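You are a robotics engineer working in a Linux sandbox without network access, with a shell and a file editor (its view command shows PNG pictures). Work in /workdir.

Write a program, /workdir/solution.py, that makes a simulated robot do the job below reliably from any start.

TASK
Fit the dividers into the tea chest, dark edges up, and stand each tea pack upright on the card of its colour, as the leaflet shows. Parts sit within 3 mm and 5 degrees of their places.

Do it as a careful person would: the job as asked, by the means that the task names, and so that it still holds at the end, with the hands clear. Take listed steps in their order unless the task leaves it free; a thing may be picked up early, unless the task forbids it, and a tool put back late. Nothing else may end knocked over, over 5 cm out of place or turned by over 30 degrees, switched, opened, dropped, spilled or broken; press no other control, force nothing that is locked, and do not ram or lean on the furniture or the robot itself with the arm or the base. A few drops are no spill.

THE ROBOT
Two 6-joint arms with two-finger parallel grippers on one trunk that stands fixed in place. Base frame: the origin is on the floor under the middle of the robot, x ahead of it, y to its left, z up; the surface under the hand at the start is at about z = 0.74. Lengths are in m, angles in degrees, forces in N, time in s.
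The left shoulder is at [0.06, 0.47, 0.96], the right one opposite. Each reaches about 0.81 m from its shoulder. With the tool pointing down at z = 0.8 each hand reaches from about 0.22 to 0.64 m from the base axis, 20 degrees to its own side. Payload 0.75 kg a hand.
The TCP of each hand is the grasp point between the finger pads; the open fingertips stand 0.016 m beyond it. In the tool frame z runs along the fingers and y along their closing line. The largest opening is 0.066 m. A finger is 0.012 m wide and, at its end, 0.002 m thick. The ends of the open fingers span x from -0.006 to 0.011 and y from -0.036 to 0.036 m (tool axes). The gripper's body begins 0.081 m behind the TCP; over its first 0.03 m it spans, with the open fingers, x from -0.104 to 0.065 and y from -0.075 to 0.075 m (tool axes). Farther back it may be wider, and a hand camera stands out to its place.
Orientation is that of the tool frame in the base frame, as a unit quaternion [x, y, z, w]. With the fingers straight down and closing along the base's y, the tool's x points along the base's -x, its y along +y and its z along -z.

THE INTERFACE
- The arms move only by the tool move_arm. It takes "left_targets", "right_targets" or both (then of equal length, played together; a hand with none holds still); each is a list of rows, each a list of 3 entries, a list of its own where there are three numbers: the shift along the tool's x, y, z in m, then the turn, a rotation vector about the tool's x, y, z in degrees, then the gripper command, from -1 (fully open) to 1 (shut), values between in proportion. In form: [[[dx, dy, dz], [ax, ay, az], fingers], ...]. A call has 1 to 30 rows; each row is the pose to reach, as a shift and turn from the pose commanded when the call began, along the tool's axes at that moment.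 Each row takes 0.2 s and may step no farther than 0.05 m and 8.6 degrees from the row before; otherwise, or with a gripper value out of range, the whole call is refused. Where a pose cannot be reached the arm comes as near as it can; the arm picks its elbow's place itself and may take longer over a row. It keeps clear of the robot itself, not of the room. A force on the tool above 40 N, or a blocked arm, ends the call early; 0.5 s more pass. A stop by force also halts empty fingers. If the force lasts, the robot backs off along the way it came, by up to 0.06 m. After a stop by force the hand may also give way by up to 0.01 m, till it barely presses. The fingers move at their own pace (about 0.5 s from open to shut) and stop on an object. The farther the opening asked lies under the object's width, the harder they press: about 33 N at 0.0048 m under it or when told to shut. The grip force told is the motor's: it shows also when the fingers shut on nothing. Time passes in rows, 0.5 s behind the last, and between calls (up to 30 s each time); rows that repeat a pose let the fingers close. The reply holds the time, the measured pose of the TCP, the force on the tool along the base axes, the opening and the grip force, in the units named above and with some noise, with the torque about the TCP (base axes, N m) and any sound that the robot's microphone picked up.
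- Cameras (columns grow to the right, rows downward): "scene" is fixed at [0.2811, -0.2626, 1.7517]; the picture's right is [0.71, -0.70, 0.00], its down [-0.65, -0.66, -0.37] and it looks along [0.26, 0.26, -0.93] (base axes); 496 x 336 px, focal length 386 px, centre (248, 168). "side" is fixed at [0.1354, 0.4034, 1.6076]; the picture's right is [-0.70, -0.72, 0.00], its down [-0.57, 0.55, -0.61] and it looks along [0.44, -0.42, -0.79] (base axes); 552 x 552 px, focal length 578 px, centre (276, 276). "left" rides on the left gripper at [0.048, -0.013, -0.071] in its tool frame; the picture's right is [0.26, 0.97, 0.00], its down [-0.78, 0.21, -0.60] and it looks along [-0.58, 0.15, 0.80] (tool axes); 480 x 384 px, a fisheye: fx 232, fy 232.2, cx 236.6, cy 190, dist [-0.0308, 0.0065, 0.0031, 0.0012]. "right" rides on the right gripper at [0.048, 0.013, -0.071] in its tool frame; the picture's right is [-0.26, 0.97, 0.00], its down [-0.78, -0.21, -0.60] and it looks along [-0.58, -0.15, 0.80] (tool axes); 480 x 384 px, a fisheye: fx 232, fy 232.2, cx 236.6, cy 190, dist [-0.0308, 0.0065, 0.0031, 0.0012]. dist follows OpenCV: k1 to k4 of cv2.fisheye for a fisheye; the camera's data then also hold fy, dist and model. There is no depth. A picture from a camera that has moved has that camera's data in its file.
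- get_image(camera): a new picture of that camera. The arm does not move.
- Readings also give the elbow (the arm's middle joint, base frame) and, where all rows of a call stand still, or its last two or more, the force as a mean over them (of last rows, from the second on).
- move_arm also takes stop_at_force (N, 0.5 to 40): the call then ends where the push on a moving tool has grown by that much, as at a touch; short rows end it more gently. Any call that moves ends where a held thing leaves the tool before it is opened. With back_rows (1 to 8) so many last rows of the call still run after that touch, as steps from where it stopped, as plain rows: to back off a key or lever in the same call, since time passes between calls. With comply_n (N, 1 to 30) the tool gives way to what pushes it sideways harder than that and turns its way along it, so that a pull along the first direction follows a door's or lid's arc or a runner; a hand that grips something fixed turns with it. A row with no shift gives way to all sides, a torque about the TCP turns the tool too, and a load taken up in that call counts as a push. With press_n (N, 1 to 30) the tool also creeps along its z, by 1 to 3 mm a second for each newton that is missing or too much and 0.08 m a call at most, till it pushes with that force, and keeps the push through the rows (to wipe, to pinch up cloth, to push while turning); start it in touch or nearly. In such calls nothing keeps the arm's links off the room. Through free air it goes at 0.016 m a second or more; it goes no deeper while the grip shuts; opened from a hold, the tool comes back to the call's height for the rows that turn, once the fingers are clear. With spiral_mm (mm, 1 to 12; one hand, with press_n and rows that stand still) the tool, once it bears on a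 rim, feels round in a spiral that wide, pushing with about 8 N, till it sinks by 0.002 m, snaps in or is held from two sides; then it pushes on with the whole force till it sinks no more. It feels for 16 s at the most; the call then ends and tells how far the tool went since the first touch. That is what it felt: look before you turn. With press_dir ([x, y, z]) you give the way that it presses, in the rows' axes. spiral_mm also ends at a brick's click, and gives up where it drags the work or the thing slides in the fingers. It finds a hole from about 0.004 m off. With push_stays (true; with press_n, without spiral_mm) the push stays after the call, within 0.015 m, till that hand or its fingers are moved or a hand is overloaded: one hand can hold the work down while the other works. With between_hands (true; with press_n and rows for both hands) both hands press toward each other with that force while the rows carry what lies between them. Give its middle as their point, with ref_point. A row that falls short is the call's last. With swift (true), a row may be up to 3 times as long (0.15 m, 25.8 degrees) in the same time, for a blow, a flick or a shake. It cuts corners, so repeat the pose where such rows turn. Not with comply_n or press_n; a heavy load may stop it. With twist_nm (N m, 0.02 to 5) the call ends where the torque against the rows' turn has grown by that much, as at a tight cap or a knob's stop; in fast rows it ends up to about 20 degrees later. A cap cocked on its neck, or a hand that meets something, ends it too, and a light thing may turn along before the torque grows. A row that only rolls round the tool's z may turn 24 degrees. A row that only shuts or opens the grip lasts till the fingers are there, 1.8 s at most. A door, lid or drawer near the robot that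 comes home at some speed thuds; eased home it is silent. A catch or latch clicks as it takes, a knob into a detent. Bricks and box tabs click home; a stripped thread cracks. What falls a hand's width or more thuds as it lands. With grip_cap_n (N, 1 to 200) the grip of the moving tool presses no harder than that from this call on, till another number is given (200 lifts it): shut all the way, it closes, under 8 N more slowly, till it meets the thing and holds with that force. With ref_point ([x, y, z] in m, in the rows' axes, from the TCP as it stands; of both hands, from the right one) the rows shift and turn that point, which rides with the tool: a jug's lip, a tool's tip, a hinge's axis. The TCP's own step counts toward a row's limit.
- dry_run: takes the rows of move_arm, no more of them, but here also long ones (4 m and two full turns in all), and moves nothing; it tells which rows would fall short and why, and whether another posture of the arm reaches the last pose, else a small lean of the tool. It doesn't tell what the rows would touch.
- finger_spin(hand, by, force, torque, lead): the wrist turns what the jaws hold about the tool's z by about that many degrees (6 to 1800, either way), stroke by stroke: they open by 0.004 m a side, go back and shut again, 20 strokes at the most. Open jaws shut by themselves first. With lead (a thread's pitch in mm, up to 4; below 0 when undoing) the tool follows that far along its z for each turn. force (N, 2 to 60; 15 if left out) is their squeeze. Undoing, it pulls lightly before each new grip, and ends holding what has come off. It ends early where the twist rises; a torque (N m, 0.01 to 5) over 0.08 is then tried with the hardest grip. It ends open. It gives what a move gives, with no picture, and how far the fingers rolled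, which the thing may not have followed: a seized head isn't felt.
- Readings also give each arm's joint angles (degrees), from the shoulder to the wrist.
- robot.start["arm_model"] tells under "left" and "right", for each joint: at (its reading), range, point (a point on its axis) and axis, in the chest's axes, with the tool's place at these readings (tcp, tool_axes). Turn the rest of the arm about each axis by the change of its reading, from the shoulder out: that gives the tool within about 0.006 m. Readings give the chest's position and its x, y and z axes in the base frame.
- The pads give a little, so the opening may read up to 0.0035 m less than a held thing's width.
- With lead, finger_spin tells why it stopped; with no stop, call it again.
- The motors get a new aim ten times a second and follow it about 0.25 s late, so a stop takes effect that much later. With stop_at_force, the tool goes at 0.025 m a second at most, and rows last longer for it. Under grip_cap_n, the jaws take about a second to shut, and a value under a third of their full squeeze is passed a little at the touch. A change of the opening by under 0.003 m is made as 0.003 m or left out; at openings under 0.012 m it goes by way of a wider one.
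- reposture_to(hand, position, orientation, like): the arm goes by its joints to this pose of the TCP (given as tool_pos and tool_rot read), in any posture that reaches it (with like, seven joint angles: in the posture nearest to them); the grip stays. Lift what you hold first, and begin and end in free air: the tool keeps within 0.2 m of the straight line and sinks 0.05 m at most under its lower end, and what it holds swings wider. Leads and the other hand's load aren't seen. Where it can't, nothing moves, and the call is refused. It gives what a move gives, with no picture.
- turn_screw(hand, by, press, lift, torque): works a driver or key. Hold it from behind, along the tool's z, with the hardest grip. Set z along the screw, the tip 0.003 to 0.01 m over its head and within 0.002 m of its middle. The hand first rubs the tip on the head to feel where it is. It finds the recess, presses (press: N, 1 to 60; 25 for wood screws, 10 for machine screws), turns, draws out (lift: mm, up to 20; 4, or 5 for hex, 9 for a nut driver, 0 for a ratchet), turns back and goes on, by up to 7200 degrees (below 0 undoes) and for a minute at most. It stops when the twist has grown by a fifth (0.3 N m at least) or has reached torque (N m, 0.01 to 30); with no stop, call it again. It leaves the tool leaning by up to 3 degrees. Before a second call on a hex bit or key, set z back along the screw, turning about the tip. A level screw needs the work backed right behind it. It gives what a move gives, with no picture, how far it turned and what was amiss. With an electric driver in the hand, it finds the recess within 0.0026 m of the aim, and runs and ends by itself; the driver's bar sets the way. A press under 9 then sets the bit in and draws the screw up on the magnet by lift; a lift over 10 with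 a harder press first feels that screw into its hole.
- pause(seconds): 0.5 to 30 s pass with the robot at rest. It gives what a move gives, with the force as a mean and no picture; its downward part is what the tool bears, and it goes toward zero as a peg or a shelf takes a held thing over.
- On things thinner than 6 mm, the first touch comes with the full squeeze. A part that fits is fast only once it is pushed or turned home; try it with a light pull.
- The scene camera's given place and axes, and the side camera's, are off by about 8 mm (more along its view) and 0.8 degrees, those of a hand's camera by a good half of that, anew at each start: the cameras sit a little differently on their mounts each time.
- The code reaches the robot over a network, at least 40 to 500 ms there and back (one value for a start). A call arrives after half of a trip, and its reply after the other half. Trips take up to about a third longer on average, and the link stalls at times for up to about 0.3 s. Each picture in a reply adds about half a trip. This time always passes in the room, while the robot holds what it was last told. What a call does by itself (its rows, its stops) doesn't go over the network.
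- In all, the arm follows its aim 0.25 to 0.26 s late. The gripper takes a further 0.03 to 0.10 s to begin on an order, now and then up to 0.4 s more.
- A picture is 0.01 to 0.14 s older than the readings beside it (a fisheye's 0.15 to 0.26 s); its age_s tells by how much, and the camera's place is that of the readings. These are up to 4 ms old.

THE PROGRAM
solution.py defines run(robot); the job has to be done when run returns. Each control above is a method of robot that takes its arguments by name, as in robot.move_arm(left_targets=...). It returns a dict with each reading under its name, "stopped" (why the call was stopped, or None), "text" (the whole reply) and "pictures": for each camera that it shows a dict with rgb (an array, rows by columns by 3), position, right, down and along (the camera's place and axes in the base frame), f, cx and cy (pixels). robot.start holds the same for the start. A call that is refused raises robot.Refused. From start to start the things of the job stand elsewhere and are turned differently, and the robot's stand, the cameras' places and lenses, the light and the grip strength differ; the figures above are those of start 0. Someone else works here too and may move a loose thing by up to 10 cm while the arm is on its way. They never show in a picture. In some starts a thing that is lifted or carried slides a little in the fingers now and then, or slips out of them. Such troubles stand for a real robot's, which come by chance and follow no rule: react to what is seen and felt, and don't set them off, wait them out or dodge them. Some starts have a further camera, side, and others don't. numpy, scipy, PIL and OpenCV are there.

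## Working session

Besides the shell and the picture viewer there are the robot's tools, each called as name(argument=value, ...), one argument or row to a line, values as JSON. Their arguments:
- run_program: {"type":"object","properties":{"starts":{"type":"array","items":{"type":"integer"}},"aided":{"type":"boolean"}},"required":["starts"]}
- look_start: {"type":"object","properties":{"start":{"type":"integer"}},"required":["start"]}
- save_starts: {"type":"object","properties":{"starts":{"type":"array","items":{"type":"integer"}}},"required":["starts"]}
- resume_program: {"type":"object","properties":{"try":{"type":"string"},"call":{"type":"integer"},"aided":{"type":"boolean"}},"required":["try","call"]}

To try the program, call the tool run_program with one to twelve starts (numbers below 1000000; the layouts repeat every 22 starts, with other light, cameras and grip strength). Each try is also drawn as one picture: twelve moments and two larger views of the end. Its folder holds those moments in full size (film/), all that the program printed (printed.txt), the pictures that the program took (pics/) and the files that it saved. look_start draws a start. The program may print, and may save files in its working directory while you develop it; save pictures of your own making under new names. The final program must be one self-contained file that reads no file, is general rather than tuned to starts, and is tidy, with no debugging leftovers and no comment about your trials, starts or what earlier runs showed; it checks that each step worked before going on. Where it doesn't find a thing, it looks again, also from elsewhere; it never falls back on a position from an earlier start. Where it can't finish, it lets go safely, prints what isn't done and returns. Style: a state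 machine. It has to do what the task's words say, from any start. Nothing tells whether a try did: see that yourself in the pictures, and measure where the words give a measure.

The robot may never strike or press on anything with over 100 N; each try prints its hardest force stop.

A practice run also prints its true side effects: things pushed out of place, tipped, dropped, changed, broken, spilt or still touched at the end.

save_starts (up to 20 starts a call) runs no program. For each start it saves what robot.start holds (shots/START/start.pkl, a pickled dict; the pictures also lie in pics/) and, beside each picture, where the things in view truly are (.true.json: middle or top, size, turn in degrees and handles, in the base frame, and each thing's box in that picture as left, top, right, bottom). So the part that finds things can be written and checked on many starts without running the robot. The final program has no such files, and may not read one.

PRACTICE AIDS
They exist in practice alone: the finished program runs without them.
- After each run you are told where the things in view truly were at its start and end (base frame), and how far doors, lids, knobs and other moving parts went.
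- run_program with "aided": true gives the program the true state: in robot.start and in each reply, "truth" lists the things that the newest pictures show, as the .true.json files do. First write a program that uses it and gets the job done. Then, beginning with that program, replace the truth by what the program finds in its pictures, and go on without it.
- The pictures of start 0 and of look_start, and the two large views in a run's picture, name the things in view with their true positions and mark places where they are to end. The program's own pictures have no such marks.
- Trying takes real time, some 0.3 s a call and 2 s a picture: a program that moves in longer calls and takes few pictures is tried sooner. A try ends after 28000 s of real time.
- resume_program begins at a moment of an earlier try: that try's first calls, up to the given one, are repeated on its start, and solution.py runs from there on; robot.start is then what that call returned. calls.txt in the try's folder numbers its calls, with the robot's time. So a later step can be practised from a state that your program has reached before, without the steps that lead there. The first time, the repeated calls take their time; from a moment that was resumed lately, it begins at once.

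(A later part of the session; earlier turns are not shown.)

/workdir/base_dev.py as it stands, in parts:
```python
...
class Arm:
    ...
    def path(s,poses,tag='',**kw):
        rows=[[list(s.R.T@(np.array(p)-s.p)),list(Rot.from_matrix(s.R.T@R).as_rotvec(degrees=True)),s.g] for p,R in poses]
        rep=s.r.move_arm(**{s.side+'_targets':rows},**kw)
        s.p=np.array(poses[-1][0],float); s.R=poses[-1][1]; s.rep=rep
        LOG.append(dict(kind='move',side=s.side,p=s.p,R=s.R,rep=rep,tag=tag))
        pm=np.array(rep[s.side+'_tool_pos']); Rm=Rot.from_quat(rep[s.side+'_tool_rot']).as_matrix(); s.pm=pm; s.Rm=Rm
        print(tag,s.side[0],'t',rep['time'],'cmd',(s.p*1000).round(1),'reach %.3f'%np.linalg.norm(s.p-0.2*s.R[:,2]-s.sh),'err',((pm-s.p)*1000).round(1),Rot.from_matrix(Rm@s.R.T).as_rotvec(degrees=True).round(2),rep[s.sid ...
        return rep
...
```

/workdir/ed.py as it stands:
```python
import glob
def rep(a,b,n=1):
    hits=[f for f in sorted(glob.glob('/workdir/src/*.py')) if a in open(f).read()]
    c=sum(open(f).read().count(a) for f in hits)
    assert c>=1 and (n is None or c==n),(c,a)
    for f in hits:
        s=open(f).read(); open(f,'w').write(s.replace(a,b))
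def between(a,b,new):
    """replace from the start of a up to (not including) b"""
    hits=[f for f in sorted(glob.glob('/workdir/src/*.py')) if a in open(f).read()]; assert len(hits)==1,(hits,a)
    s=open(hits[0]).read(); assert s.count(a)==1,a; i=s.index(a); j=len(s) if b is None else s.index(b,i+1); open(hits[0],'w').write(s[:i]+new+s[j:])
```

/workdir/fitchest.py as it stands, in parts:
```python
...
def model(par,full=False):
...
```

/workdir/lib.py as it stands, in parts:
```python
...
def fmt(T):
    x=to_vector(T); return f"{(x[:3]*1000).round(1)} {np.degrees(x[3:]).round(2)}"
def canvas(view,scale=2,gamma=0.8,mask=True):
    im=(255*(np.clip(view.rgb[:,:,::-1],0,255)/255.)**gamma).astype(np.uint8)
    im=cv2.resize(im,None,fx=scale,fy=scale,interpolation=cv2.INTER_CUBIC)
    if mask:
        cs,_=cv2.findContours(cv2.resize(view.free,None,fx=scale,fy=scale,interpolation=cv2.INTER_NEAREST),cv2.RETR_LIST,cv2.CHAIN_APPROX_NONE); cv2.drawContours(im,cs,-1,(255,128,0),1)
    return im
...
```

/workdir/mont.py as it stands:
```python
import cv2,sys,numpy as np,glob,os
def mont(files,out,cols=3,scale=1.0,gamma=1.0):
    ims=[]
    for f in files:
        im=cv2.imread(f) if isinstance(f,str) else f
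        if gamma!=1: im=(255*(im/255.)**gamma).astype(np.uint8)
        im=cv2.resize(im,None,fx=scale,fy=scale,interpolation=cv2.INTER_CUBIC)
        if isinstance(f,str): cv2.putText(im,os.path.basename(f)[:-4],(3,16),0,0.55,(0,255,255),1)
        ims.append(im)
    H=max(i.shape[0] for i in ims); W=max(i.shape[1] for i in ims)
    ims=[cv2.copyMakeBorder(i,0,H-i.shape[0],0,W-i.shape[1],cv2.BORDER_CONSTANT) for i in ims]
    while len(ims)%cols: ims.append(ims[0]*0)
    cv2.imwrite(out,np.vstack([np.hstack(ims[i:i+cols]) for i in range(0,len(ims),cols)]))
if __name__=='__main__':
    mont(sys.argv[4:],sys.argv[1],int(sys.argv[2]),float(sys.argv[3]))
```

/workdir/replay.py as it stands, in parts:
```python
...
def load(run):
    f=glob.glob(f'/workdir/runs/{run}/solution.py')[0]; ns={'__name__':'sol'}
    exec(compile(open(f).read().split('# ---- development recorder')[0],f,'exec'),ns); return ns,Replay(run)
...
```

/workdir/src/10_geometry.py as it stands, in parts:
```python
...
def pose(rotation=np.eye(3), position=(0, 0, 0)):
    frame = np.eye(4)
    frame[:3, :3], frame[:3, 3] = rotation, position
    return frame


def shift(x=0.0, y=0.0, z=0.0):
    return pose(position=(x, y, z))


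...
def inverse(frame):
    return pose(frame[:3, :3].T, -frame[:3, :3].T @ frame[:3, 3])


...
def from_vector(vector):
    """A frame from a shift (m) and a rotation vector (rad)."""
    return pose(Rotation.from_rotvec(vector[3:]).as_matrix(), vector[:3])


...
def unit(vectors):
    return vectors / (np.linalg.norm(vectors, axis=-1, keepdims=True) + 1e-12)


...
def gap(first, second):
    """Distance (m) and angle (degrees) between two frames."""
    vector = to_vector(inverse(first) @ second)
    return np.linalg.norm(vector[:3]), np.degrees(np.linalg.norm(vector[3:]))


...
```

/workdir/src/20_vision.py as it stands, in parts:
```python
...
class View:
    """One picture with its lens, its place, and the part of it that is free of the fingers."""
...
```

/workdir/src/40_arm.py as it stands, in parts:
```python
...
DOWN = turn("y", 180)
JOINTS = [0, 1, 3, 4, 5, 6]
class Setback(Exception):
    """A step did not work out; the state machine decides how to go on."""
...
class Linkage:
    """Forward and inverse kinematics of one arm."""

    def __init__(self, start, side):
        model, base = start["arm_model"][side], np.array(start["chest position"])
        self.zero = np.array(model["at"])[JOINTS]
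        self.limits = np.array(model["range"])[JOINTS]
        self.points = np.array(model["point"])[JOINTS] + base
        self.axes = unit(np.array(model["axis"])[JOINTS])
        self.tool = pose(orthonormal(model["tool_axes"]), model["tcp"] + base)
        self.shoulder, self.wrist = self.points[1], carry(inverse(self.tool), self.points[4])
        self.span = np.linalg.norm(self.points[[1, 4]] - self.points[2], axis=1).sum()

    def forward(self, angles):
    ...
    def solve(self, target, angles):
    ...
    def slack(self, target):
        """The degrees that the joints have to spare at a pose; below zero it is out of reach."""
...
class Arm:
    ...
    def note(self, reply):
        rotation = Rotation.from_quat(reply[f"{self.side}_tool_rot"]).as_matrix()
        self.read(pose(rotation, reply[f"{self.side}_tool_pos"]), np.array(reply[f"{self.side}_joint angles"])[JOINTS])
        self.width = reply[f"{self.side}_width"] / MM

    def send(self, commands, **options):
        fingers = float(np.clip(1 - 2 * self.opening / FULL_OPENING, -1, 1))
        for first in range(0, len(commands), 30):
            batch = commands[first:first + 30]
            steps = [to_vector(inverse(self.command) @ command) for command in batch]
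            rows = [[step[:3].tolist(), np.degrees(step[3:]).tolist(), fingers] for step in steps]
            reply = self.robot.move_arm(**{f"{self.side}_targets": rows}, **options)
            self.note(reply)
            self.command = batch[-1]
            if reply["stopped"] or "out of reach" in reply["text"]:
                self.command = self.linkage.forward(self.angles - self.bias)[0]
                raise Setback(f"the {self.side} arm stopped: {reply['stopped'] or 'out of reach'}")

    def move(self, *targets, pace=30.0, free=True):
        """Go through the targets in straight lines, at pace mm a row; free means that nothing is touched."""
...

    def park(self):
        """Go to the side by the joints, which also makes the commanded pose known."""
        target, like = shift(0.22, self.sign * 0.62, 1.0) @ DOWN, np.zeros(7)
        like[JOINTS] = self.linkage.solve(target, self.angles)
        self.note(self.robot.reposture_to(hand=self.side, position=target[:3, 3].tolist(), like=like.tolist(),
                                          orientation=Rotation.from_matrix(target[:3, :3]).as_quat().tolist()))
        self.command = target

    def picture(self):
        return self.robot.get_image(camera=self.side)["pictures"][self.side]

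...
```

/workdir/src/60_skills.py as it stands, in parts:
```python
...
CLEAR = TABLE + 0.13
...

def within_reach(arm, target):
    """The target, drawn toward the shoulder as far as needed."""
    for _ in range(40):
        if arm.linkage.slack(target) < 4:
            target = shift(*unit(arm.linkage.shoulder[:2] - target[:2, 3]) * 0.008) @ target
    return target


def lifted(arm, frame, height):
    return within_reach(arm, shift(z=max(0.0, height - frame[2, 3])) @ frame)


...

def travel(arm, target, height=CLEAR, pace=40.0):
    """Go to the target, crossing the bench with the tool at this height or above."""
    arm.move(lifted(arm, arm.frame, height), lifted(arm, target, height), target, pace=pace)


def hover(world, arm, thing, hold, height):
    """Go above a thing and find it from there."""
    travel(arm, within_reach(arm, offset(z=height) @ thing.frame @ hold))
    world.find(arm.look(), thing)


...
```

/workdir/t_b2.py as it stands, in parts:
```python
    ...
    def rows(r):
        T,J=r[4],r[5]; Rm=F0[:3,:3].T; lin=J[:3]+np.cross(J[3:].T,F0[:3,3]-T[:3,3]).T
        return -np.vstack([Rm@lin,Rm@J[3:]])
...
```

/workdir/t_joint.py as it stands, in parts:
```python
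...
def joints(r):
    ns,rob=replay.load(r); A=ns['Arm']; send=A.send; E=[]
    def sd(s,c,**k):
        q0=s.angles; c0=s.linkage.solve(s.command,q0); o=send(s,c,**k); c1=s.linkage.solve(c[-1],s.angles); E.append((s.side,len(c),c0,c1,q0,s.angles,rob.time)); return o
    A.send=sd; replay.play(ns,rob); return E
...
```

```bash
cd /workdir && cat > /tmp/o.py <<'E'
import pickle,glob
for f in sorted(glob.glob('runs/022*/log.pkl')):
    L=pickle.load(open(f,'rb'))
    n=0
    for i,(name,kw,r) in enumerate(L):
        if isinstance(r,str): print(f,i,name,'REFUSED',r[:300]); continue
        if 'out of reach' in r.get('text','') or r.get('stopped'):
            n+=1
            if n<3: print(f,i,name,r['stopped'],[l for l in r['text'].split('\n') if 'reach' in l or 'stop' in l.lower()])
E
python3 /tmp/o.py
```

```text
runs/022_start1/log.pkl 132 move_arm None ['right hand out of reach, approached as far as the arm can: row 20 (row 20: joint 5 at its end (1 is at the shoulder); short by 0.011 m and 7.0 degrees)']
runs/022_start13/log.pkl 117 move_arm None ["right hand out of reach, approached as far as the arm can: row 2 (row 2: the arm would meet the robot's body; short by 0.003 m and 0.0 degrees)"]
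runs/022_start13/log.pkl 148 move_arm None ["right hand out of reach, approached as far as the arm can: row 2 (row 2: the arm can't take that pose from this posture; short by 0.006 m and 2.0 degrees)"]
runs/022_start3/log.pkl 101 move_arm None ["right hand out of reach, approached as far as the arm can: row 4 (row 4: the arm can't take that pose from this posture; short by 0.007 m and 1.0 degrees)"]
runs/022_start30/log.pkl 81 move_arm None ["right hand out of reach, approached as far as the arm can: row 6 (row 6: the arm can't take that pose from this posture; short by 0.005 m and 2.0 degrees)"]
runs/022_start5/log.pkl 126 move_arm None ['right hand out of reach, approached as far as the arm can: row 4 (row 4: joint 6 at its end (1 is at the shoulder); short by 0.012 m and 4.0 degrees)']
runs/022_start8/log.pkl 135 move_arm None ['right hand out of reach, approached as far as the arm can: row 21 (row 21: joint 5 at its end (1 is at the shoulder); short by 0.004 m and 2.0 degrees)']
```

```bash
cd /workdir && cat > /tmp/o.py <<'E'
import sys; sys.path.insert(0,'/workdir')
from lib import *
import glob
def P(r,s): return pose(Rotation.from_quat(r[s+'_tool_rot']).as_matrix(),r[s+'_tool_pos'])
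def row(r): return from_vector(np.r_[r[0],np.radians(r[1])])
for f in sorted(glob.glob('runs/022*/log.pkl')):
    L=pickle.load(open(f,'rb'))
    for i,(name,kw,r) in enumerate(L):
        if 'out of reach' in r.get('text',''):
            s='right'
            j=i-1
            while s+'_tool_pos' not in L[j][2] : j-=1
            before=P(L[j][2],s); rows=kw[s+'_targets']
            print(f,i,len(rows),'dt',round(r['time']-L[j][2]['time'],1),'meas vs last row',fmt(inverse(before@row(rows[-1]))@P(r,s)), r[s+'_joint angles'])
            k=i+1
            while L[k][0]!='move_arm': k+=1
            if s+'_targets' in L[k][1]:
                print('   next: implied cmd vs measured',fmt(inverse(P(r,s))@P(L[k][2],s)@inverse(row(L[k][1][s+'_targets'][-1]))), len(L[k][1][s+'_targets']))
E
python3 /tmp/o.py
```

```text
runs/022_start1/log.pkl 132 29 dt 4.9 meas vs last row [ 40.2 -23.2 -17.8] [-33.07  -0.4  -43.26] [20.1, 65.3, 0.0, 23.6, -21.2, 125.2, 138.7]
   next: implied cmd vs measured [ 0.6 -0.   0.6] [-0.1  -0.05  0.04] 2
runs/022_start13/log.pkl 117 2 dt 1.2 meas vs last row [0.1 0.7 2.9] [ 0.26 -0.13  0.19] [59.8, -31.3, 0.0, 172.7, -102.1, 34.7, 169.9]
   next: implied cmd vs measured [-0.2  0.1 -0. ] [ 0.06 -0.05 -0.19] 2
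runs/022_start13/log.pkl 148 9 dt 1.5 meas vs last row [-33.3 -57.4  36.8] [-18.4  -30.57 -14.09] [18.8, -0.1, 0.0, 136.0, 77.6, 8.8, -74.1]
   next: implied cmd vs measured [ 0.3  0.  -0.1] [-0.07  0.19 -0.44] 2
runs/022_start3/log.pkl 101 8 dt 1.7 meas vs last row [-40.6 -21.   -5.5] [-6.59  5.36  8.87] [8.8, 25.5, 0.0, 101.0, -35.8, 3.9, 25.7]
   next: implied cmd vs measured [-0.9  0.6 -0.2] [ 0.14 -0.28 -0.33] 2
runs/022_start30/log.pkl 81 10 dt 1.8 meas vs last row [-33.6  42.5  -1. ] [ 5.51  5.33 -6.55] [26.2, 29.4, 0.0, 96.1, -69.7, 8.8, 99.6]
   next: implied cmd vs measured [-0.8  0.7 -0.5] [-0.23 -0.14  0.08] 2
runs/022_start5/log.pkl 126 12 dt 1.5 meas vs last row [  9.  -25.6 -88.2] [-2.6  20.7  23.97] [3.3, 45.2, 0.0, 62.2, 3.8, 121.9, -174.1]
   next: implied cmd vs measured [-0.  -0.4  0. ] [ 0.21 -0.   -0.1 ] 2
runs/022_start8/log.pkl 135 29 dt 5.3 meas vs last row [ 31.6 -39.6 -22.7] [-27.05   3.71 -34.93] [20.1, 62.5, 0.0, 27.6, -13.4, 122.4, 149.5]
   next: implied cmd vs measured [ 1.2 -1.4  6. ] [ 0.66 -1.28 -0.08] 2
```

```bash
cd /workdir && cat > /tmp/o.py <<'E'
import sys; sys.path.insert(0,'/workdir')
from lib import *
import glob
ims=[]
for f in sorted(glob.glob('runs/022*/data.pkl')):
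    for d in pickle.load(open(f,'rb')):
        if 'divider' in d['name']:
            v=View.__new__(View); v.__dict__=d['views'][0]; v.rgb=v.rgb.astype(np.float32)
            ims.append(canvas(v,1,mask=False))
cv2.imwrite('v/m.png',np.vstack([np.hstack(ims[i:i+3]) for i in (0,3,6)]))
print(len(ims)); print(d['truth'][0])
E
python3 /tmp/o.py; grep -h "PRINT" runs/0{19,20,21}*/trace.txt | cut -c1-150
```

```text
10
{'name': 'long divider', 'centre': [0.613, 0.272, 0.773], 'size': [0.191, 0.008, 0.046], 'yaw': -93.0, 'tilt': 0, 'foot_top_z': [0.75, 0.796]}
  86 PRINT long divider [ 1.  -0.2  0.1]
 120 PRINT short divider [ 0.8 -0.6 -0.5]
 150 PRINT short divider [ 0.2 -0.8 -1. ]
 184 PRINT short divider [ 0.8 -0.8 -0.8]
 228 PRINT black pack [-2.1 -0.5 -0.1]
 256 PRINT black pack [-1.   0.7 -0.2]
 284 PRINT blue pack [-0.4  0.  -0. ]
 308 PRINT green pack [-1.3  0.4 -0.1]
 338 PRINT yellow pack [-0.7  0.5 -0.1]
 360 PRINT red pack [-0.9  0.8 -0.1]
 383 PRINT orange pack [ 0.3 -0.5  0.2]
 416 PRINT purple pack [-1.8 -1.3 -0.1]
 432 PRINT purple pack [-0.9  1.9 -0.1]
 449 PRINT purple pack [-1.4  0.2 -0.1]
 472 PRINT white pack [-1.9  0.5  0.2]
 488 PRINT white pack [-1.   0.7  0.2]
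 490 PRINT inspect black [-2.   0.9 -0.3]
 490 PRINT inspect blue [-1.6  0.8 -0. ]
 490 PRINT inspect red [-0.7  0.6 -0.2]
 490 PRINT inspect orange [1.  1.3 0.1]
 492 PRINT inspect green [-1.9  0.6 -0.1]
 492 PRINT inspect yellow [-0.7  1.1  0.1]
 492 PRINT inspect purple [-1.   0.6 -0. ]
 492 PRINT inspect white [-0.8  1.2  0.4]
  88 PRINT long divider [ 0.1 -0.4  0.2]
 116 PRINT short divider [ 0.8 -0.6 -0.3]
 144 PRINT short divider [ 0.7 -0.4 -0.4]
 172 PRINT short divider [ 0.6 -0.1 -0.4]
 211 PRINT black pack [-1.3 -0.1 -0.3]
 237 PRINT blue pack [-1.4 -0.3 -0.1]
 263 PRINT green pack [ 0.2  0.7 -0.2]
 285 PRINT yellow pack [-0.2  0.4 -0.3]
 306 PRINT red pack [-0.1  0.5 -0.1]
 331 PRINT orange pack [-0.1  0.6 -0. ]
 353 PRINT purple pack [-1.1  0.5 -0.1]
 379 PRINT white pack [-1.5  0.8 -0.1]
 394 PRINT white pack [-0.1  0.8  0. ]
 396 PRINT inspect black [-2.  -0.1 -0.4]
 396 PRINT inspect blue [-2.2 -0.  -0.1]
 396 PRINT inspect red [-0.2  0.4 -0.2]
 396 PRINT inspect orange [-0.7  0.6  0. ]
 398 PRINT inspect green [-0.5  2.1 -0.2]
 398 PRINT inspect yellow [-0.   2.2 -0.1]
 398 PRINT inspect purple [-1.5  1.5 -0.1]
 398 PRINT inspect white [-0.1  1.  -0. ]
  90 PRINT long divider [0.5 0.7 0.5]
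 115 PRINT short divider [ 0.4  0.4 -0.3]
 139 PRINT short divider [ 0.5 -0.6 -0.2]
 148 PRINT pick_part: the left arm stopped: stopped in row 5 (left hand): the held thing left the tool; the commanded pose is now the measured one
 188 PRINT short divider [ 0.6  0.6 -0.4]
 230 PRINT black pack [-0.7 -0.2  0. ]
 253 PRINT blue pack [-0.6 -1.5 -0. ]
 278 PRINT green pack [-0.7  0.1 -0.1]
 305 PRINT yellow pack [-0.7  0.1 -0.2]
 333 PRINT red pack [-0.8 -0.4  0.1]
 366 PRINT orange pack [-0.1 -0.4 -0.1]
 400 PRINT purple pack [-1.  -0.  -0.1]
 430 PRINT white pack [-0.6 -0.2  0.1]
 432 PRINT inspect black [-1.5  0.3  0. ]
 432 PRINT inspect blue [-1.   0.4  0. ]
 432 PRINT inspect red [-0.3  0.1 -0.1]
 432 PRINT inspect orange [-0.  -0.2 -0. ]
 434 PRINT inspect green [-0.9  0.1 -0. ]
 434 PRINT inspect yellow [-0.9  0.  -0.1]
 434 PRINT inspect purple [-0.6  1.1  0. ]
 434 PRINT inspect white [-0.4 -0.1  0. ]
  75 PRINT long divider [ 0.3 -0.1  0.2]
 104 PRINT short divider [ 0.6  0.1 -0.3]
 136 PRINT short divider [ 0.6 -0.2 -0.5]
 174 PRINT short divider [ 0.4 -0.  -0.3]
 202 PRINT black pack [-0.8 -0.5 -0.1]
 230 PRINT blue pack [ 0.9 -0.3  0.1]
 257 PRINT green pack [-1.9 -0.4 -0.1]
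 278 PRINT green pack [-0.3 -0.3 -0.1]
 311 PRINT yellow pack [-0.8  0.3 -0.1]
 337 PRINT red pack [-0.4 -1.   0.2]
 360 PRINT orange pack [-0.3 -0.1  0.1]
 384 PRINT purple pack [-0.2  0.2  0. ]
 411 PRINT white pack [-0.4 -0.1  0.2]
 413 PRINT inspect black [-1.7  0.2 -0.2]
 413 PRINT inspect blue [-0.1  0.2  0. ]
 413 PRINT inspect red [ 0.1 -0.8  0.2]
 413 PRINT inspect orange [-0.3  0.5  0.2]
 415 PRINT inspect: the green pack is not in its place in the chest
 426 PRINT inspect black [-1.3 -0.1 -0.1]
 426 PRINT inspect blue [-0.   0.   0.1]
 426 PRINT inspect red [ 0.1 -1.1  0.2]
 426 PRINT inspect orange [-0.3  0.4  0.3]
 428 PRINT inspect green [10.2 -3.6  0.6]
 430 PRINT adjust_part: the green pack is not in its place in the chest
 441 PRINT inspect black [-1.  -0.2 -0.1]
 441 PRINT inspect blue [ 0.1 -0.1  0.1]
 441 PRINT inspect red [ 0.4 -1.   0.1]
 441 PRINT inspect orange [-0.3  0.4  0.3]
 443 PRINT inspect green [ 9.2  0.4 -0.6]
 445 PRINT adjust_part: the green pack is not in its place in the chest
 456 PRINT inspect black [-1.2 -0.2 -0.1]
 456 PRINT inspect blue [ 0.1 -0.1  0.1]
 456 PRINT inspect red [ 0.2 -1.1  0.1]
 456 PRINT inspect orange [-0.8  0.3  0.4]
 458 PRINT inspect: the green pack is not in its place in the chest
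 469 PRINT inspect black [-1.  -0.2 -0. ]
 469 PRINT inspect blue [ 0.2 -0.2  0.1]
 469 PRINT inspect red [ 0.3 -1.   0.2]
 469 PRINT inspect orange [-0.6  0.3  0.4]
 471 PRINT inspect: the green pack is not in its place in the chest
 482 PRINT inspect black [-1.  -0.4 -0.1]
 482 PRINT inspect blue [ 0.1 -0.1  0.2]
 482 PRINT inspect red [ 0.1 -1.1  0.2]
 482 PRINT inspect orange [-0.8  0.3  0.4]
 484 PRINT inspect green [10.7 -1.2 -0.9]
 484 PRINT inspect yellow [-0.9  1.5  0.1]
 484 PRINT inspect purple [-0.2  1.   0.3]
 484 PRINT inspect white [-0.3  0.3  0.2]
 102 PRINT long divider [ 0.5 -0.2  0.4]
 137 PRINT short divider [ 0.4 -0.6 -0.3]
 169 PRINT short divider [ 0.6  0.5 -0.5]
 178 PRINT pick_part: the left arm stopped: stopped in row 5 (left hand): the held thing left the tool; the commanded pose is now the measured one
 218 PRINT short divider [ 0.8 -0.7 -0.5]
 268 PRINT black pack [-0.5 -1.9 -0.1]
 288 PRINT black pack [-0.6 -0.4 -0.3]
 318 PRINT blue pack [ 1.   0.  -0.2]
 342 PRINT green pack [ 0.5 -0.8 -0.1]
 366 PRINT yellow pack [ 0.2 -0.6  0.1]
 389 PRINT red pack [ 0.9 -0.5 -0. ]
 416 PRINT orange pack [-0.3 -0.7  0.2]
 448 PRINT purple pack [-0.9 -0.6 -0.1]
 473 PRINT white pack [0.8 0.1 0.2]
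 475 PRINT inspect black [-1.3  0.1 -0.4]
 475 PRINT inspect blue [ 0.1  0.4 -0.1]
 475 PRINT inspect red [ 0.9 -0.8  0. ]
 475 PRINT inspect orange [-1.7 -0.4  0.5]
 477 PRINT inspect green [-0.4  0.3 -0.2]
 477 PRINT inspect yellow [-0.4 -0.3  0.4]
 477 PRINT inspect purple [-0.9 -0.6  0.1]
 477 PRINT inspect white [ 1.1 -0.1  0.2]
  94 PRINT long divider [0.5 0.2 0.3]
 121 PRINT short divider [ 0.7 -0.4 -0.4]
 149 PRINT short divider [ 0.7 -0.3 -0.2]
 177 PRINT short divider [ 0.8  0.4 -0.5]
 224 PRINT black pack [ 0.1 -1.1 -0.1]
 247 PRINT blue pack [ 0.7 -0.9 -0.2]
 271 PRINT green pack [ 1.7 -0.8 -0.3]
 286 PRINT green pack [ 1.2 -0.5 -0.1]
 307 PRINT yellow pack [-0.4 -1.  -0.1]
 330 PRINT red pack [-0.1 -1.  -0.1]
 355 PRINT orange pack [ 0.3 -1.1 -0.1]
 376 PRINT purple pack [-0.9 -0.6 -0.2]
 399 PRINT white pack [ 0.9 -0.6 -0. ]
 401 PRINT inspect black [-0.5 -0.9 -0.1]
 401 PRINT inspect blue [-0.  -0.4 -0.2]
 401 PRINT inspect red [ 0.2 -1.  -0.2]
 401 PRINT inspect: the orange pack is not in its place in the chest
 410 PRINT seek_part: the orange pack was not found
 419 PRINT seek_part: the orange pack was not found
 428 PRINT seek_part: the orange pack was not found
 437 PRINT seek_part: the orange pack was not found
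  78 PRINT long divider [0.4 0.1 0.6]
 104 PRINT short divider [ 0.4 -0.5 -0.5]
 134 PRINT short divider [ 0.6 -0.6 -0.7]
 160 PRINT short divider [-0.1  0.4 -0.7]
 187 PRINT black pack [ 0.3 -1.2 -0.2]
 217 PRINT blue pack [-0.8  0.2 -0.1]
 245 PRINT green pack [-0.1  0.4 -0. ]
 267 PRINT yellow pack [-1.2 -0.4 -0.1]
 292 PRINT red pack [-0.3 -0.2 -0.1]
 323 PRINT orange pack [-1.2  0.4  0. ]
 348 PRINT purple pack [-1.6 -1.3 -0.1]
 366 PRINT purple pack [-0.2 -1.5  0.1]
 389 PRINT white pack [-0.5  0.3  0.1]
 391 PRINT inspect black [-0.6 -0.9 -0.3]
 391 PRINT inspect blue [-1.3  0.2 -0.2]
 391 PRINT inspect red [-0.3 -0.1 -0.2]
 391 PRINT inspect: the orange pack is not in its place in the chest
 402 PRINT inspect black [-0.3 -1.  -0.2]
 402 PRINT inspect blue [-1.4  0.1 -0.2]
 402 PRINT inspect red [-0.3  0.  -0.2]
 402 PRINT inspect orange [-1.2  0.7  0.7]
 417 PRINT orange pack [-0.  -0.1  0.1]
 419 PRINT inspect black [-0.3 -0.8 -0.2]
 419 PRINT inspect blue [-1.3  0.1 -0.2]
 419 PRINT inspect red [-0.2  0.1 -0.1]
 419 PRINT inspect orange [0.  0.1 0. ]
 421 PRINT inspect green [-0.5 -1.2 -0. ]
 421 PRINT inspect yellow [-1.9 -0.9  0.1]
 436 PRINT yellow pack [-2.1 -0.3 -0.3]
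 451 PRINT yellow pack [-0.1 -0.1 -0.3]
 453 PRINT inspect black [-0.8 -0.7 -0.2]
 453 PRINT inspect blue [-1.6  0.2 -0.2]
 453 PRINT inspect red [-0.2  0.2 -0.2]
 453 PRINT inspect: the orange pack is not in its place in the chest
 464 PRINT inspect black [-0.3 -0.9 -0.1]
 464 PRINT inspect blue [-1.5  0.1 -0.1]
 464 PRINT inspect red [-0.1  0.1 -0.3]
 464 PRINT inspect orange [1.2 0.4 0.5]
 466 PRINT inspect green [-0.8 -0.9 -0. ]
 466 PRINT inspect yellow [-1.8 -0.5 -0.4]
 466 PRINT inspect purple [-0.4 -2.1 -0. ]
 466 PRINT inspect white [ 0.5  0.1 -0.4]
  97 PRINT long divider [ 0.7 -0.1  0.3]
 123 PRINT short divider [ 0.7 -0.5 -0.3]
 155 PRINT short divider [-0.1  0.2 -0.5]
 180 PRINT short divider [ 0.7 -0.8 -0.5]
 220 PRINT black pack [-0.7 -1.1 -0. ]
 242 PRINT blue pack [-0.5  0.2 -0.2]
 268 PRINT green pack [ 0.8 -0.5 -0.1]
 291 PRINT yellow pack [-1.1 -1.1  0. ]
 317 PRINT red pack [-1.  -0.5 -0.1]
 339 PRINT orange pack [-1.5  0.1 -0.1]
 362 PRINT purple pack [-0.2 -0.4 -0.2]
 384 PRINT white pack [-0.5  0.8 -0. ]
 386 PRINT inspect black [-1.4 -0.9 -0.1]
 386 PRINT inspect blue [-1.5  0.5 -0.2]
 386 PRINT inspect red [-0.7  0.2 -0.3]
 386 PRINT inspect orange [-1.8  0.2 -0.1]
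 388 PRINT inspect green [ 0.2 -0.6 -0.1]
 388 PRINT inspect: the yellow pack is not in its place in the chest
 397 PRINT seek_part: the yellow pack was not found
 406 PRINT seek_part: the yellow pack was not found
 415 PRINT seek_part: the yellow pack was not found
 424 PRINT seek_part: the yellow pack was not found
  96 PRINT long divider [ 0.4 -0.   0.3]
 126 PRINT short divider [ 0.4  0.  -0.4]
 152 PRINT short divider [ 0.6 -0.2 -0.3]
 179 PRINT short divider [ 0.5 -0.6 -0.5]
 220 PRINT black pack [ 0.3  0.5 -0.1]
 245 PRINT blue pack [-0.2 -0.6 -0. ]
 267 PRINT green pack [ 0.1  0.5 -0.1]
 291 PRINT yellow pack [-0.1 -0.5  0.1]
 317 PRINT red pack [-0.1 -0.4  0. ]
 340 PRINT orange pack [-0.   1.4 -0. ]
 365 PRINT purple pack [-1.2  1.4 -0.1]
 378 PRINT purple pack [-0.6 -0.6 -0.1]
 401 PRINT white pack [-0.6 -0.8  0. ]
 403 PRINT inspect black [-0.4  0.6 -0.2]
 403 PRINT inspect blue [-1.3 -0.4 -0.1]
 403 PRINT inspect red [ 0.  -1.1 -0.2]
 403 PRINT inspect orange [ 0.3  2.1 -0.1]
 405 PRINT inspect: the green pack is not in its place in the chest
 416 PRINT inspect black [ 0.1  0.5 -0.4]
 416 PRINT inspect blue [-1.2 -0.3 -0.2]
 416 PRINT inspect red [-0.  -1.2 -0. ]
 416 PRINT inspect orange [ 0.2  1.8 -0.1]
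 418 PRINT inspect: the green pack is not in its place in the chest
 429 PRINT inspect black [ 0.4  0.4 -0.5]
 429 PRINT inspect blue [-1.1 -0.4 -0.3]
 429 PRINT inspect red [ 0.  -1.3  0.1]
 429 PRINT inspect orange [ 0.2  1.7 -0.1]
 431 PRINT inspect: the green pack is not in its place in the chest
 442 PRINT inspect black [ 0.7  0.3 -0.6]
 442 PRINT inspect blue [-1.1 -0.5 -0.3]
 442 PRINT inspect red [ 0.1 -1.5  0.2]
 442 PRINT inspect orange [ 0.2  1.6 -0. ]
 444 PRINT inspect green [ 9.3 -0.3  0.9]
 463 PRINT green pack [ 0.8 -2.2  0.1]
 478 PRINT green pack [ 2.  -1.9 -0. ]
 498 PRINT green pack [ 0.4 -2.  -0.1]
 500 PRINT inspect black [ 0.4  0.5 -0.7]
 500 PRINT inspect blue [-0.9  1.1 -0.4]
 500 PRINT inspect red [-0.1 -1.6  0.2]
 500 PRINT inspect orange [-0.   1.7 -0.1]
 502 PRINT inspect green [-0.1 -2.  -0.1]
 502 PRINT inspect yellow [-1.  -1.3  0.1]
 502 PRINT inspect purple [-0.2 -0.5  0. ]
 502 PRINT inspect white [-0.2 -0.9  0.1]
  94 PRINT long divider [ 0.5 -0.3  0.5]
 126 PRINT short divider [ 0.4 -0.3 -0.5]
 157 PRINT short divider [ 0.8  0.2 -0.7]
 184 PRINT short divider [ 0.6 -0.7 -0.6]
 227 PRINT black pack [-0.5  0.1 -0.1]
 251 PRINT blue pack [-0.7 -1.9 -0.1]
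 266 PRINT blue pack [-0.2 -0.3 -0.2]
 292 PRINT green pack [-1.   0.2 -0.1]
 317 PRINT yellow pack [-0.7 -0.8 -0.2]
 344 PRINT red pack [ 0.1 -0.5  0. ]
 368 PRINT orange pack [-0.9 -0.2  0.1]
 395 PRINT purple pack [-1.5 -0.   0. ]
 419 PRINT white pack [ 0.1 -0.4  0.3]
 421 PRINT inspect black [-1.1  0.6  0. ]
 421 PRINT inspect blue [-1.2 -0.  -0.1]
 421 PRINT inspect red [ 0.6 -0.7  0.1]
 421 PRINT inspect orange [-0.8 -0.1  0.3]
 423 PRINT inspect: the green pack is not in its place in the chest
 434 PRINT inspect black [-1.   0.6  0.2]
 434 PRINT inspect blue [-1.2 -0.1 -0. ]
 434 PRINT inspect red [ 0.6 -0.7  0.1]
 434 PRINT inspect orange [-0.9 -0.3  0.4]
 436 PRINT inspect green [-1.5  3.5 -0.1]
 453 PRINT green pack [-0.7 -1.5 -0. ]
 455 PRINT inspect black [-1.1  0.6  0.2]
 455 PRINT inspect blue [-1.4 -0.1  0. ]
 455 PRINT inspect red [ 0.6 -0.6  0.1]
 455 PRINT inspect orange [-1.  -0.4  0.4]
 457 PRINT inspect green [-1.2 -0.6 -0. ]
 457 PRINT inspect yellow [-1.  -0.5  0.1]
 457 PRINT inspect purple [-1.5 -0.1  0.1]
 457 PRINT inspect: the white pack is not in its place in the chest
 468 PRINT inspect black [-1.   0.4  0.3]
 468 PRINT inspect blue [-1.4 -0.2  0. ]
 468 PRINT inspect red [ 0.7 -0.8  0.1]
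 468 PRINT inspect orange [-1.  -0.6  0.5]
 470 PRINT inspect green [-0.8 -0.8 -0. ]
 470 PRINT inspect: the yellow pack is not in its place in the chest
 481 PRINT inspect black [-1.1  1.   0.3]
 481 PRINT inspect blue [-1.4 -0.1  0. ]
 481 PRINT inspect red [ 0.7 -0.3  0.2]
 481 PRINT inspect orange [-1.  -0.5  0.5]
 483 PRINT inspect green [-0.9 -0.6 -0. ]
 483 PRINT inspect yellow [-4.7 -0.4  0.6]
 501 PRINT yellow pack [ 0.2 -0.6 -0.1]
 503 PRINT inspect black [-1.5  0.5  0.3]
 503 PRINT inspect blue [-1.5 -0.2  0. ]
 503 PRINT inspect red [ 0.7 -0.1  0.2]
 503 PRINT inspect orange [-1.  -0.6  0.6]
 505 PRINT inspect green [-0.7  0.1  0. ]
 505 PRINT inspect: the yellow pack is not in its place in the chest
 516 PRINT inspect black [-1.3  0.5  0.3]
 516 PRINT inspect blue [-1.4 -0.2  0.1]
 516 PRINT inspect red [ 0.6 -0.1  0.2]
 516 PRINT inspect orange [-1.1 -0.6  0.6]
 518 PRINT inspect green [-0.8 -0.1  0. ]
 518 PRINT inspect yellow [0.3 1.6 0.8]
 518 PRINT inspect purple [-0.6  1.3  0. ]
 518 PRINT inspect: the white pack is not in its place in the chest
 529 PRINT inspect black [-1.5  0.6  0.3]
 529 PRINT inspect blue [-1.5 -0.1  0.1]
 529 PRINT inspect red [ 0.5 -0.1  0.2]
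 529 PRINT inspect orange [-1.1 -0.6  0.6]
 531 PRINT inspect green [-0.5 -0.2  0. ]
 531 PRINT inspect yellow [0.  1.5 0.9]
 531 PRINT inspect purple [-0.5  1.2  0.4]
 531 PRINT inspect white [1.1 0.5 1.3]
  81 PRINT long divider [0.4 0.8 0.4]
 108 PRINT short divider [ 0.  -0.4 -0.4]
 136 PRINT short divider [ 0.5 -0.6 -0.6]
 172 PRINT short divider [ 0.5 -0.8 -0.6]
 201 PRINT black pack [-0.7 -0.4  0.1]
 226 PRINT blue pack [ 0.2 -0.2 -0. ]
 252 PRINT green pack [-0.2 -0.3 -0.1]
 276 PRINT yellow pack [ 0.  -0.1  0.1]
 300 PRINT red pack [ 0.1 -0.2  0. ]
 324 PRINT orange pack [-1.   0.3  0.1]
 348 PRINT purple pack [-0.7 -0.3 -0.1]
 375 PRINT white pack [ 0.4 -0.5  0.1]
 377 PRINT inspect black [-1.3 -0.8 -0. ]
 377 PRINT inspect blue [-0.7 -0.1 -0.1]
 377 PRINT inspect red [ 0.3 -0.8  0.1]
 377 PRINT inspect orange [-0.9  0.2  0.2]
 379 PRINT inspect green [-0.6 -0.5  0. ]
 379 PRINT inspect yellow [-0.4  0.1  0.1]
 379 PRINT inspect purple [-0.3 -0.2  0.1]
 379 PRINT inspect white [ 0.5 -0.6  0.2]
  92 PRINT long divider [ 0.7 -0.  -0. ]
 119 PRINT short divider [ 0.5 -0.5 -0.5]
 147 PRINT short divider [ 0.8 -0.6 -0.4]
 180 PRINT short divider [ 0.7 -0.5 -0.4]
 222 PRINT black pack [-0.5 -1.3 -0.1]
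 253 PRINT blue pack [ 0.  -0.9 -0.1]
 279 PRINT green pack [ 0.1 -0.6 -0.1]
 302 PRINT yellow pack [-0.9 -0.5 -0.1]
 327 PRINT red pack [-0.3  0.8 -0.1]
 350 PRINT orange pack [1.6 0.9 0.1]
 377 PRINT purple pack [-0.4 -0.4 -0.1]
 402 PRINT white pack [ 0.6 -0.5 -0. ]
 404 PRINT inspect black [-1.6 -0.3 -0.1]
 404 PRINT inspect blue [-0.7  0.2 -0. ]
 404 PRINT inspect red [-0.2  0.6 -0.1]
 404 PRINT inspect orange [1.3 0.7 0.3]
 406 PRINT inspect green [-0.6  0.7 -0.1]
 406 PRINT inspect yellow [-1.1 -0.3  0.1]
 406 PRINT inspect purple [-0.5  1.  -0.2]
 406 PRINT inspect white [ 0.4 -0.5  0.1]
 105 PRINT long divider [0.6 0.2 0.5]
 140 PRINT short divider [ 0.8 -0.5 -0.5]
 174 PRINT short divider [ 1.2 -0.5 -0.9]
 201 PRINT short divider [ 0.7 -0.3 -0.5]
 243 PRINT black pack [-1. -0.  0.]
 270 PRINT blue pack [-1.1 -0.5 -0.2]
 305 PRINT green pack [-0.5  0.2 -0.3]
 331 PRINT yellow pack [-0.8  0.1 -0.2]
 358 PRINT red pack [ 0.1 -0.9  0.1]
 386 PRINT orange pack [ 1.1 -0.   0.1]
 420 PRINT purple pack [-1.5 -0.7  0. ]
 455 PRINT white pack [0.  0.2 0.2]
 457 PRINT inspect black [-1.7  0.5  0. ]
 457 PRINT inspect blue [-2.  -0.1 -0.2]
 457 PRINT inspect red [0.1 0.6 0. ]
 457 PRINT inspect orange [1.  0.1 0.2]
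 459 PRINT inspect: the green pack is not in its place in the chest
 470 PRINT inspect black [-1.5  0.4  0. ]
 470 PRINT inspect blue [-2.  -0.3 -0.1]
 470 PRINT inspect red [ 0.1  0.6 -0.1]
 470 PRINT inspect orange [0.6 0.1 0.2]
 472 PRINT inspect: the green pack is not in its place in the chest
 483 PRINT inspect black [-1.4  0.3  0.1]
 483 PRINT inspect blue [-1.9 -0.3  0. ]
 483 PRINT inspect red [ 0.3  0.8 -0.1]
 483 PRINT inspect orange [0.3 0.1 0.3]
 485 PRINT inspect: the green pack is not in its place in the chest
 496 PRINT inspect black [-1.3  0.4  0.1]
 496 PRINT inspect blue [-2.  -0.4  0.1]
 496 PRINT inspect red [ 0.4  0.5 -0.1]
 496 PRINT inspect orange [ 0.3 -0.1  0.3]
 498 PRINT inspect green [-1.2  4.8  0.4]
 516 PRINT green pack [ 0.3 -2.  -0.1]
 533 PRINT green pack [-0.3 -0.1  0.2]
 535 PRINT inspect black [-1.2  0.4  0.2]
 535 PRINT inspect blue [-1.6 -0.1  0.2]
 535 PRINT inspect red [ 0.3  0.8 -0.1]
 535 PRINT inspect orange [ 0.2 -0.2  0.4]
 537 PRINT inspect green [-0.8  0.6  0.2]
 537 PRINT inspect: the yellow pack is not in its place in the chest
 548 PRINT inspect black [-1.2  0.4  0.2]
 548 PRINT inspect blue [-1.7 -0.   0.2]
 548 PRINT inspect red [ 0.4  0.6 -0.2]
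 548 PRINT inspect orange [ 0.2 -0.1  0.4]
 550 PRINT inspect green [-1.  -0.2  0.1]
 550 PRINT inspect: the yellow pack is not in its place in the chest
 561 PRINT inspect black [-1.4  0.4  0.1]
 561 PRINT inspect blue [-1.9  0.   0.2]
 561 PRINT inspect red [ 0.6  0.5 -0.2]
 561 PRINT inspect orange [ 0.7 -0.3  0.4]
 563 PRINT inspect: the green pack is not in its place in the chest
  86 PRINT long divider [ 0.8 -0.2  0.3]
  94 PRINT pick_part: the left arm stopped: stopped in row 6 (left hand): the held thing left the tool; the commanded pose is now the measured one
 134 PRINT short divider [ 0.8 -0.5 -0.7]
 172 PRINT short divider [ 0.7 -0.4 -0.6]
 201 PRINT short divider [ 0.8 -0.4 -0.5]
 251 PRINT black pack [-1.7  0.2  0.1]
 269 PRINT fit_part: the blue pack is not to be seen in the hand
 292 PRINT blue pack [1.  1.3 0. ]
 314 PRINT green pack [ 0.5 -0.3 -0.2]
 334 PRINT yellow pack [ 1.8  0.1 -0.2]
 369 PRINT red pack [-0.1  0.9  0.1]
 399 PRINT orange pack [1.3 0.  0.1]
 423 PRINT purple pack [-0.8 -0.3 -0.1]
 450 PRINT white pack [-0.  -0.1  0.2]
 452 PRINT inspect black [-2.4  1.4  0.1]
 475 PRINT black pack [-1.   1.  -0.2]
 477 PRINT inspect black [-1.5  1.1 -0.1]
 477 PRINT inspect blue [-0.2  0.8  0. ]
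 477 PRINT inspect red [0.4 1.7 0.2]
 477 PRINT inspect orange [1.7 0.8 0.2]
 479 PRINT inspect green [ 0.2  0.8 -0. ]
 479 PRINT inspect yellow [ 1.8  0.7 -0. ]
 479 PRINT inspect purple [-0.3  0.7  0.2]
 479 PRINT inspect: the white pack is not in its place in the chest
 490 PRINT inspect black [-1.8  1.2 -0.1]
 490 PRINT inspect blue [-0.4  1.   0. ]
 490 PRINT inspect red [0.6 1.7 0.1]
 490 PRINT inspect orange [1.6 0.8 0.3]
 492 PRINT inspect green [-0.1  0.6  0.1]
 492 PRINT inspect yellow [1.7 0.5 0.1]
 492 PRINT inspect purple [-0.5  0.7  0.3]
 492 PRINT inspect white [1.2 0.7 1.1]
 144 PRINT pick_part: the left arm stopped: stopped in row 5 (left hand): the held thing left the tool; the commanded pose is now the measured one
 101 PRINT pick_part: the left arm stopped: stopped in row 6 (left hand): the held thing left the tool; the commanded pose is now the measured one
 234 PRINT pick_part: the right arm stopped: stopped in row 10 (right hand): the held thing left the tool; the commanded pose is now the measured one
  76 PRINT pick_part: the left arm stopped: stopped in row 6 (left hand): the held thing left the tool; the commanded pose is now the measured one
  35 PRINT calibrate: the views of the chest do not agree
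  73 PRINT calibrate: the views of the chest do not agree
 111 PRINT calibrate: the views of the chest do not agree
 149 PRINT calibrate: the views of the chest do not agree
 153 PRINT Not done: the long divider is not in its place.
 153 PRINT Not done: the short divider is not in its place.
 153 PRINT Not done: the short divider is not in its place.
 153 PRINT Not done: the short divider is not in its place.
 153 PRINT Not done: the black pack is not in its place.
 153 PRINT Not done: the blue pack is not in its place.
 153 PRINT Not done: the green pack is not in its place.
 153 PRINT Not done: the yellow pack is not in its place.
 153 PRINT Not done: the red pack is not in its place.
 153 PRINT Not done: the orange pack is not in its place.
 153 PRINT Not done: the purple pack is not in its place.
 153 PRINT Not done: the white pack is not in its place.
```

View /workdir/v/m.png

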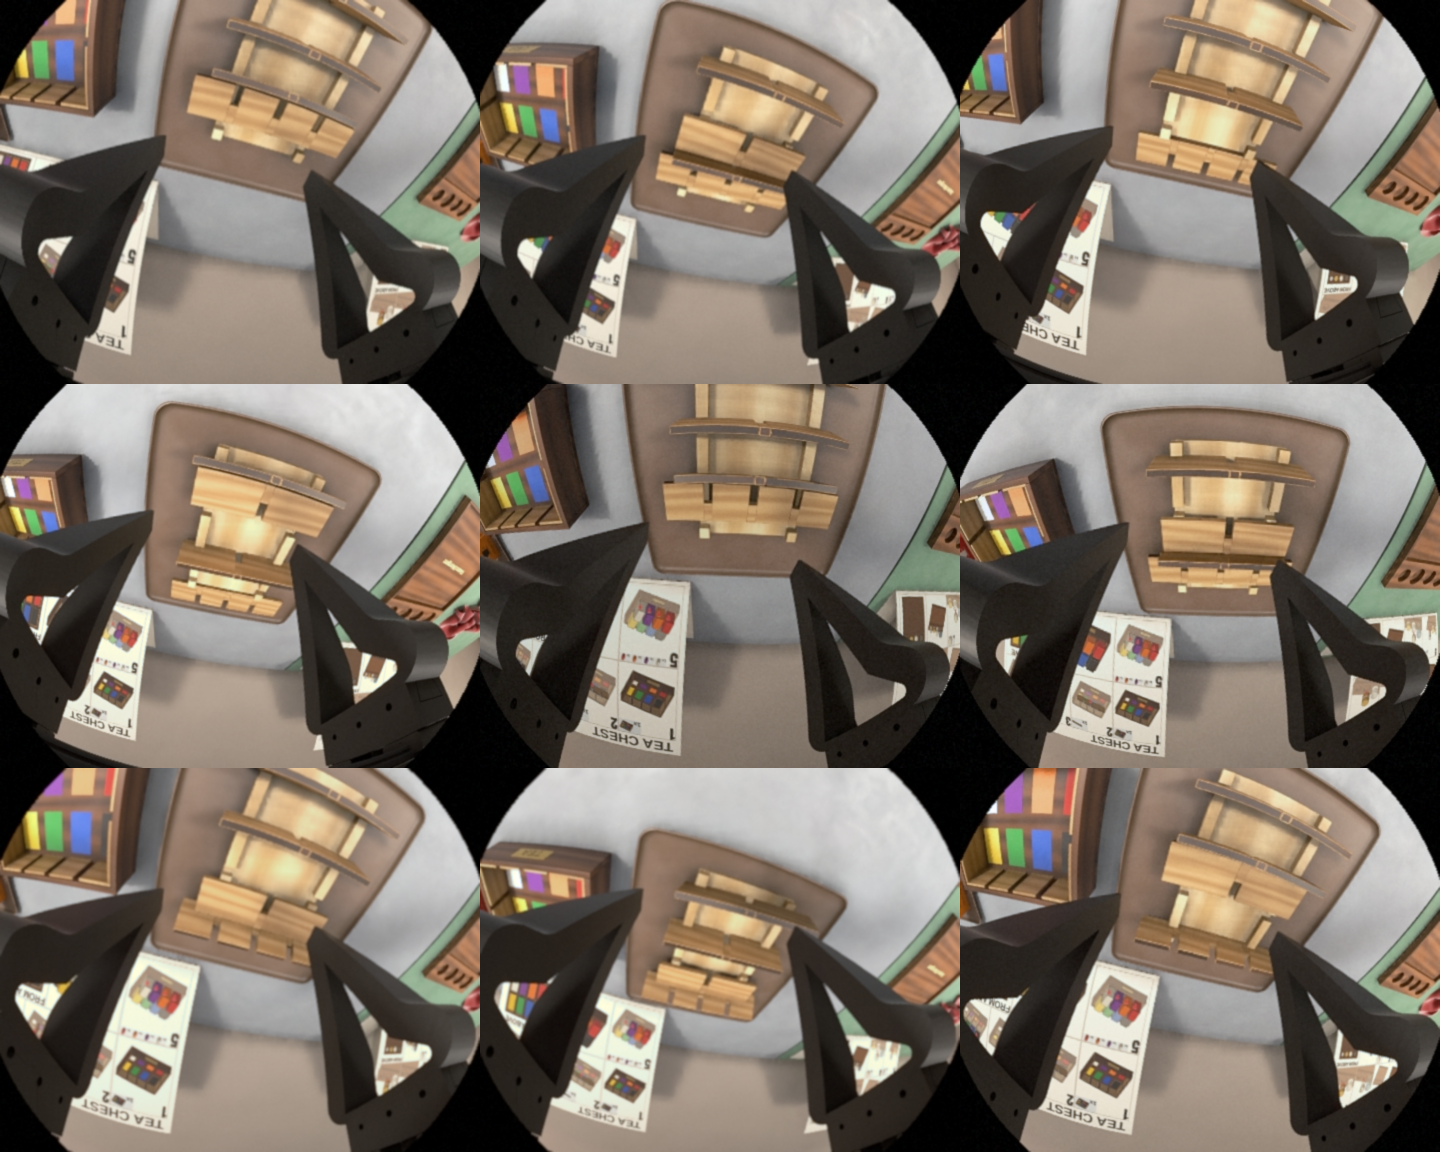

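```bash
cd /workdir && cat > /tmp/e.py <<'E'
import sys; sys.path.insert(0,'/workdir')
from ed import *
between('def within_reach','def lifted','''def within_reach(arm, target):
    """The target, drawn toward the shoulder if that gives the joints some slack."""
    way = unit(arm.linkage.shoulder[:2] - target[:2, 3])
    drawn = (shift(*pull * way) @ target for pull in np.arange(0, 0.25, 0.008))
    return next((frame for frame in drawn if arm.linkage.slack(frame) >= 4), target)


''')
between('def travel','def hover','''def travel(arm, target, height=CLEAR, pace=40.0):
    """Go to the target, crossing the bench at this height or above and turning the way that suits the joints."""
    start, end = lifted(arm, arm.frame, height), lifted(arm, target, height)
    middle = arm.linkage.forward((arm.angles + arm.linkage.solve(end, arm.linkage.zero)) / 2)[0]
    middle[:3, 3] = (start + end)[:3, 3] / 2
    turning = [within_reach(arm, middle)] if gap(start, end)[1] > 45 else []
    arm.move(start, *turning, end, target, pace=pace)


''')
rep('''        self.limits = np.array(model["range"])[JOINTS]
''','''        self.limits = np.array(model["range"], float)[JOINTS]
        self.limits[2, 1], self.limits[4, 0] = self.TIGHTEST_ELBOW, self.STRAIGHTEST_WRIST
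''')
rep('''    """Forward and inverse kinematics of one arm."""
''','''    """Forward and inverse kinematics of one arm."""

    TIGHTEST_ELBOW, STRAIGHTEST_WRIST = 155.0, 11.0
''')
rep('''                self.command = self.linkage.forward(self.angles - self.bias)[0]
                raise Setback(''','''                self.command = self.linkage.forward(self.angles - self.bias)[0]
                if not reply["stopped"]:
                    self.swing(self.linkage.forward(self.angles - self.bias - self.lag.mean(0))[0])
                raise Setback(''')
between('    def park(self):','    def picture','''    def swing(self, target):
        """Go to the target by the joints, which also makes the commanded pose known."""
        like = np.zeros(7)
        like[JOINTS] = self.linkage.solve(target, self.angles)
        self.note(self.robot.reposture_to(hand=self.side, position=target[:3, 3].tolist(), like=like.tolist(),
                                          orientation=Rotation.from_matrix(target[:3, :3]).as_quat().tolist()))
        self.command = target

    def park(self):
        self.swing(shift(0.22, self.sign * 0.62, 1.0) @ DOWN)

''')
E
python3 /tmp/e.py; cat > /tmp/o.py <<'E'
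import sys; sys.path.insert(0,'/workdir')
from lib import *
import glob
ims=[]; S=Counter()
for f in glob.glob('runs/0*/log.pkl'):
    if f<'runs/010': continue
for f in sorted(glob.glob('runs/022*/data.pkl')):
    for d in pickle.load(open(f,'rb')):
        if 'pack' in d['name']:
            t=[t for t in d['truth'] if t['name'].startswith(d['name'].split()[0]) and 'card' not in t['name']]
            if t and t[-1]['tilt']>20:
                print(f,t[-1])
                for k in (0,1,2):
                    v=View.__new__(View); v.__dict__=d['views'][k]; v.rgb=v.rgb.astype(np.float32)
                    ims.append(canvas(v,1,mask=False)[:300])
cv2.imwrite('v/m.png',np.vstack([np.hstack(ims[i:i+3]) for i in range(0,len(ims),3)]))
E
python3 /tmp/o.py; grep -h -o "stopped in row [0-9]* ([a-z]* hand): .*" runs/0*/calls.txt runs/0*/printed.txt | sed 's/[0-9.]\+/N/g' | sort | uniq -c | cut -c1-250 | head
```

```text
runs/022_start13/data.pkl {'name': 'white tea pack', 'centre': [0.559, -0.272, 0.761], 'size': [0.035, 0.065, 0.082], 'yaw': 103.0, 'tilt': 90, 'foot_top_z': [0.744, 0.779]}
      7 stopped in row N (left hand): the held thing left the tool; the commanded pose is now the measured one
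      1 stopped in row N (right hand): the held thing left the tool; the commanded pose is now the measured one
```

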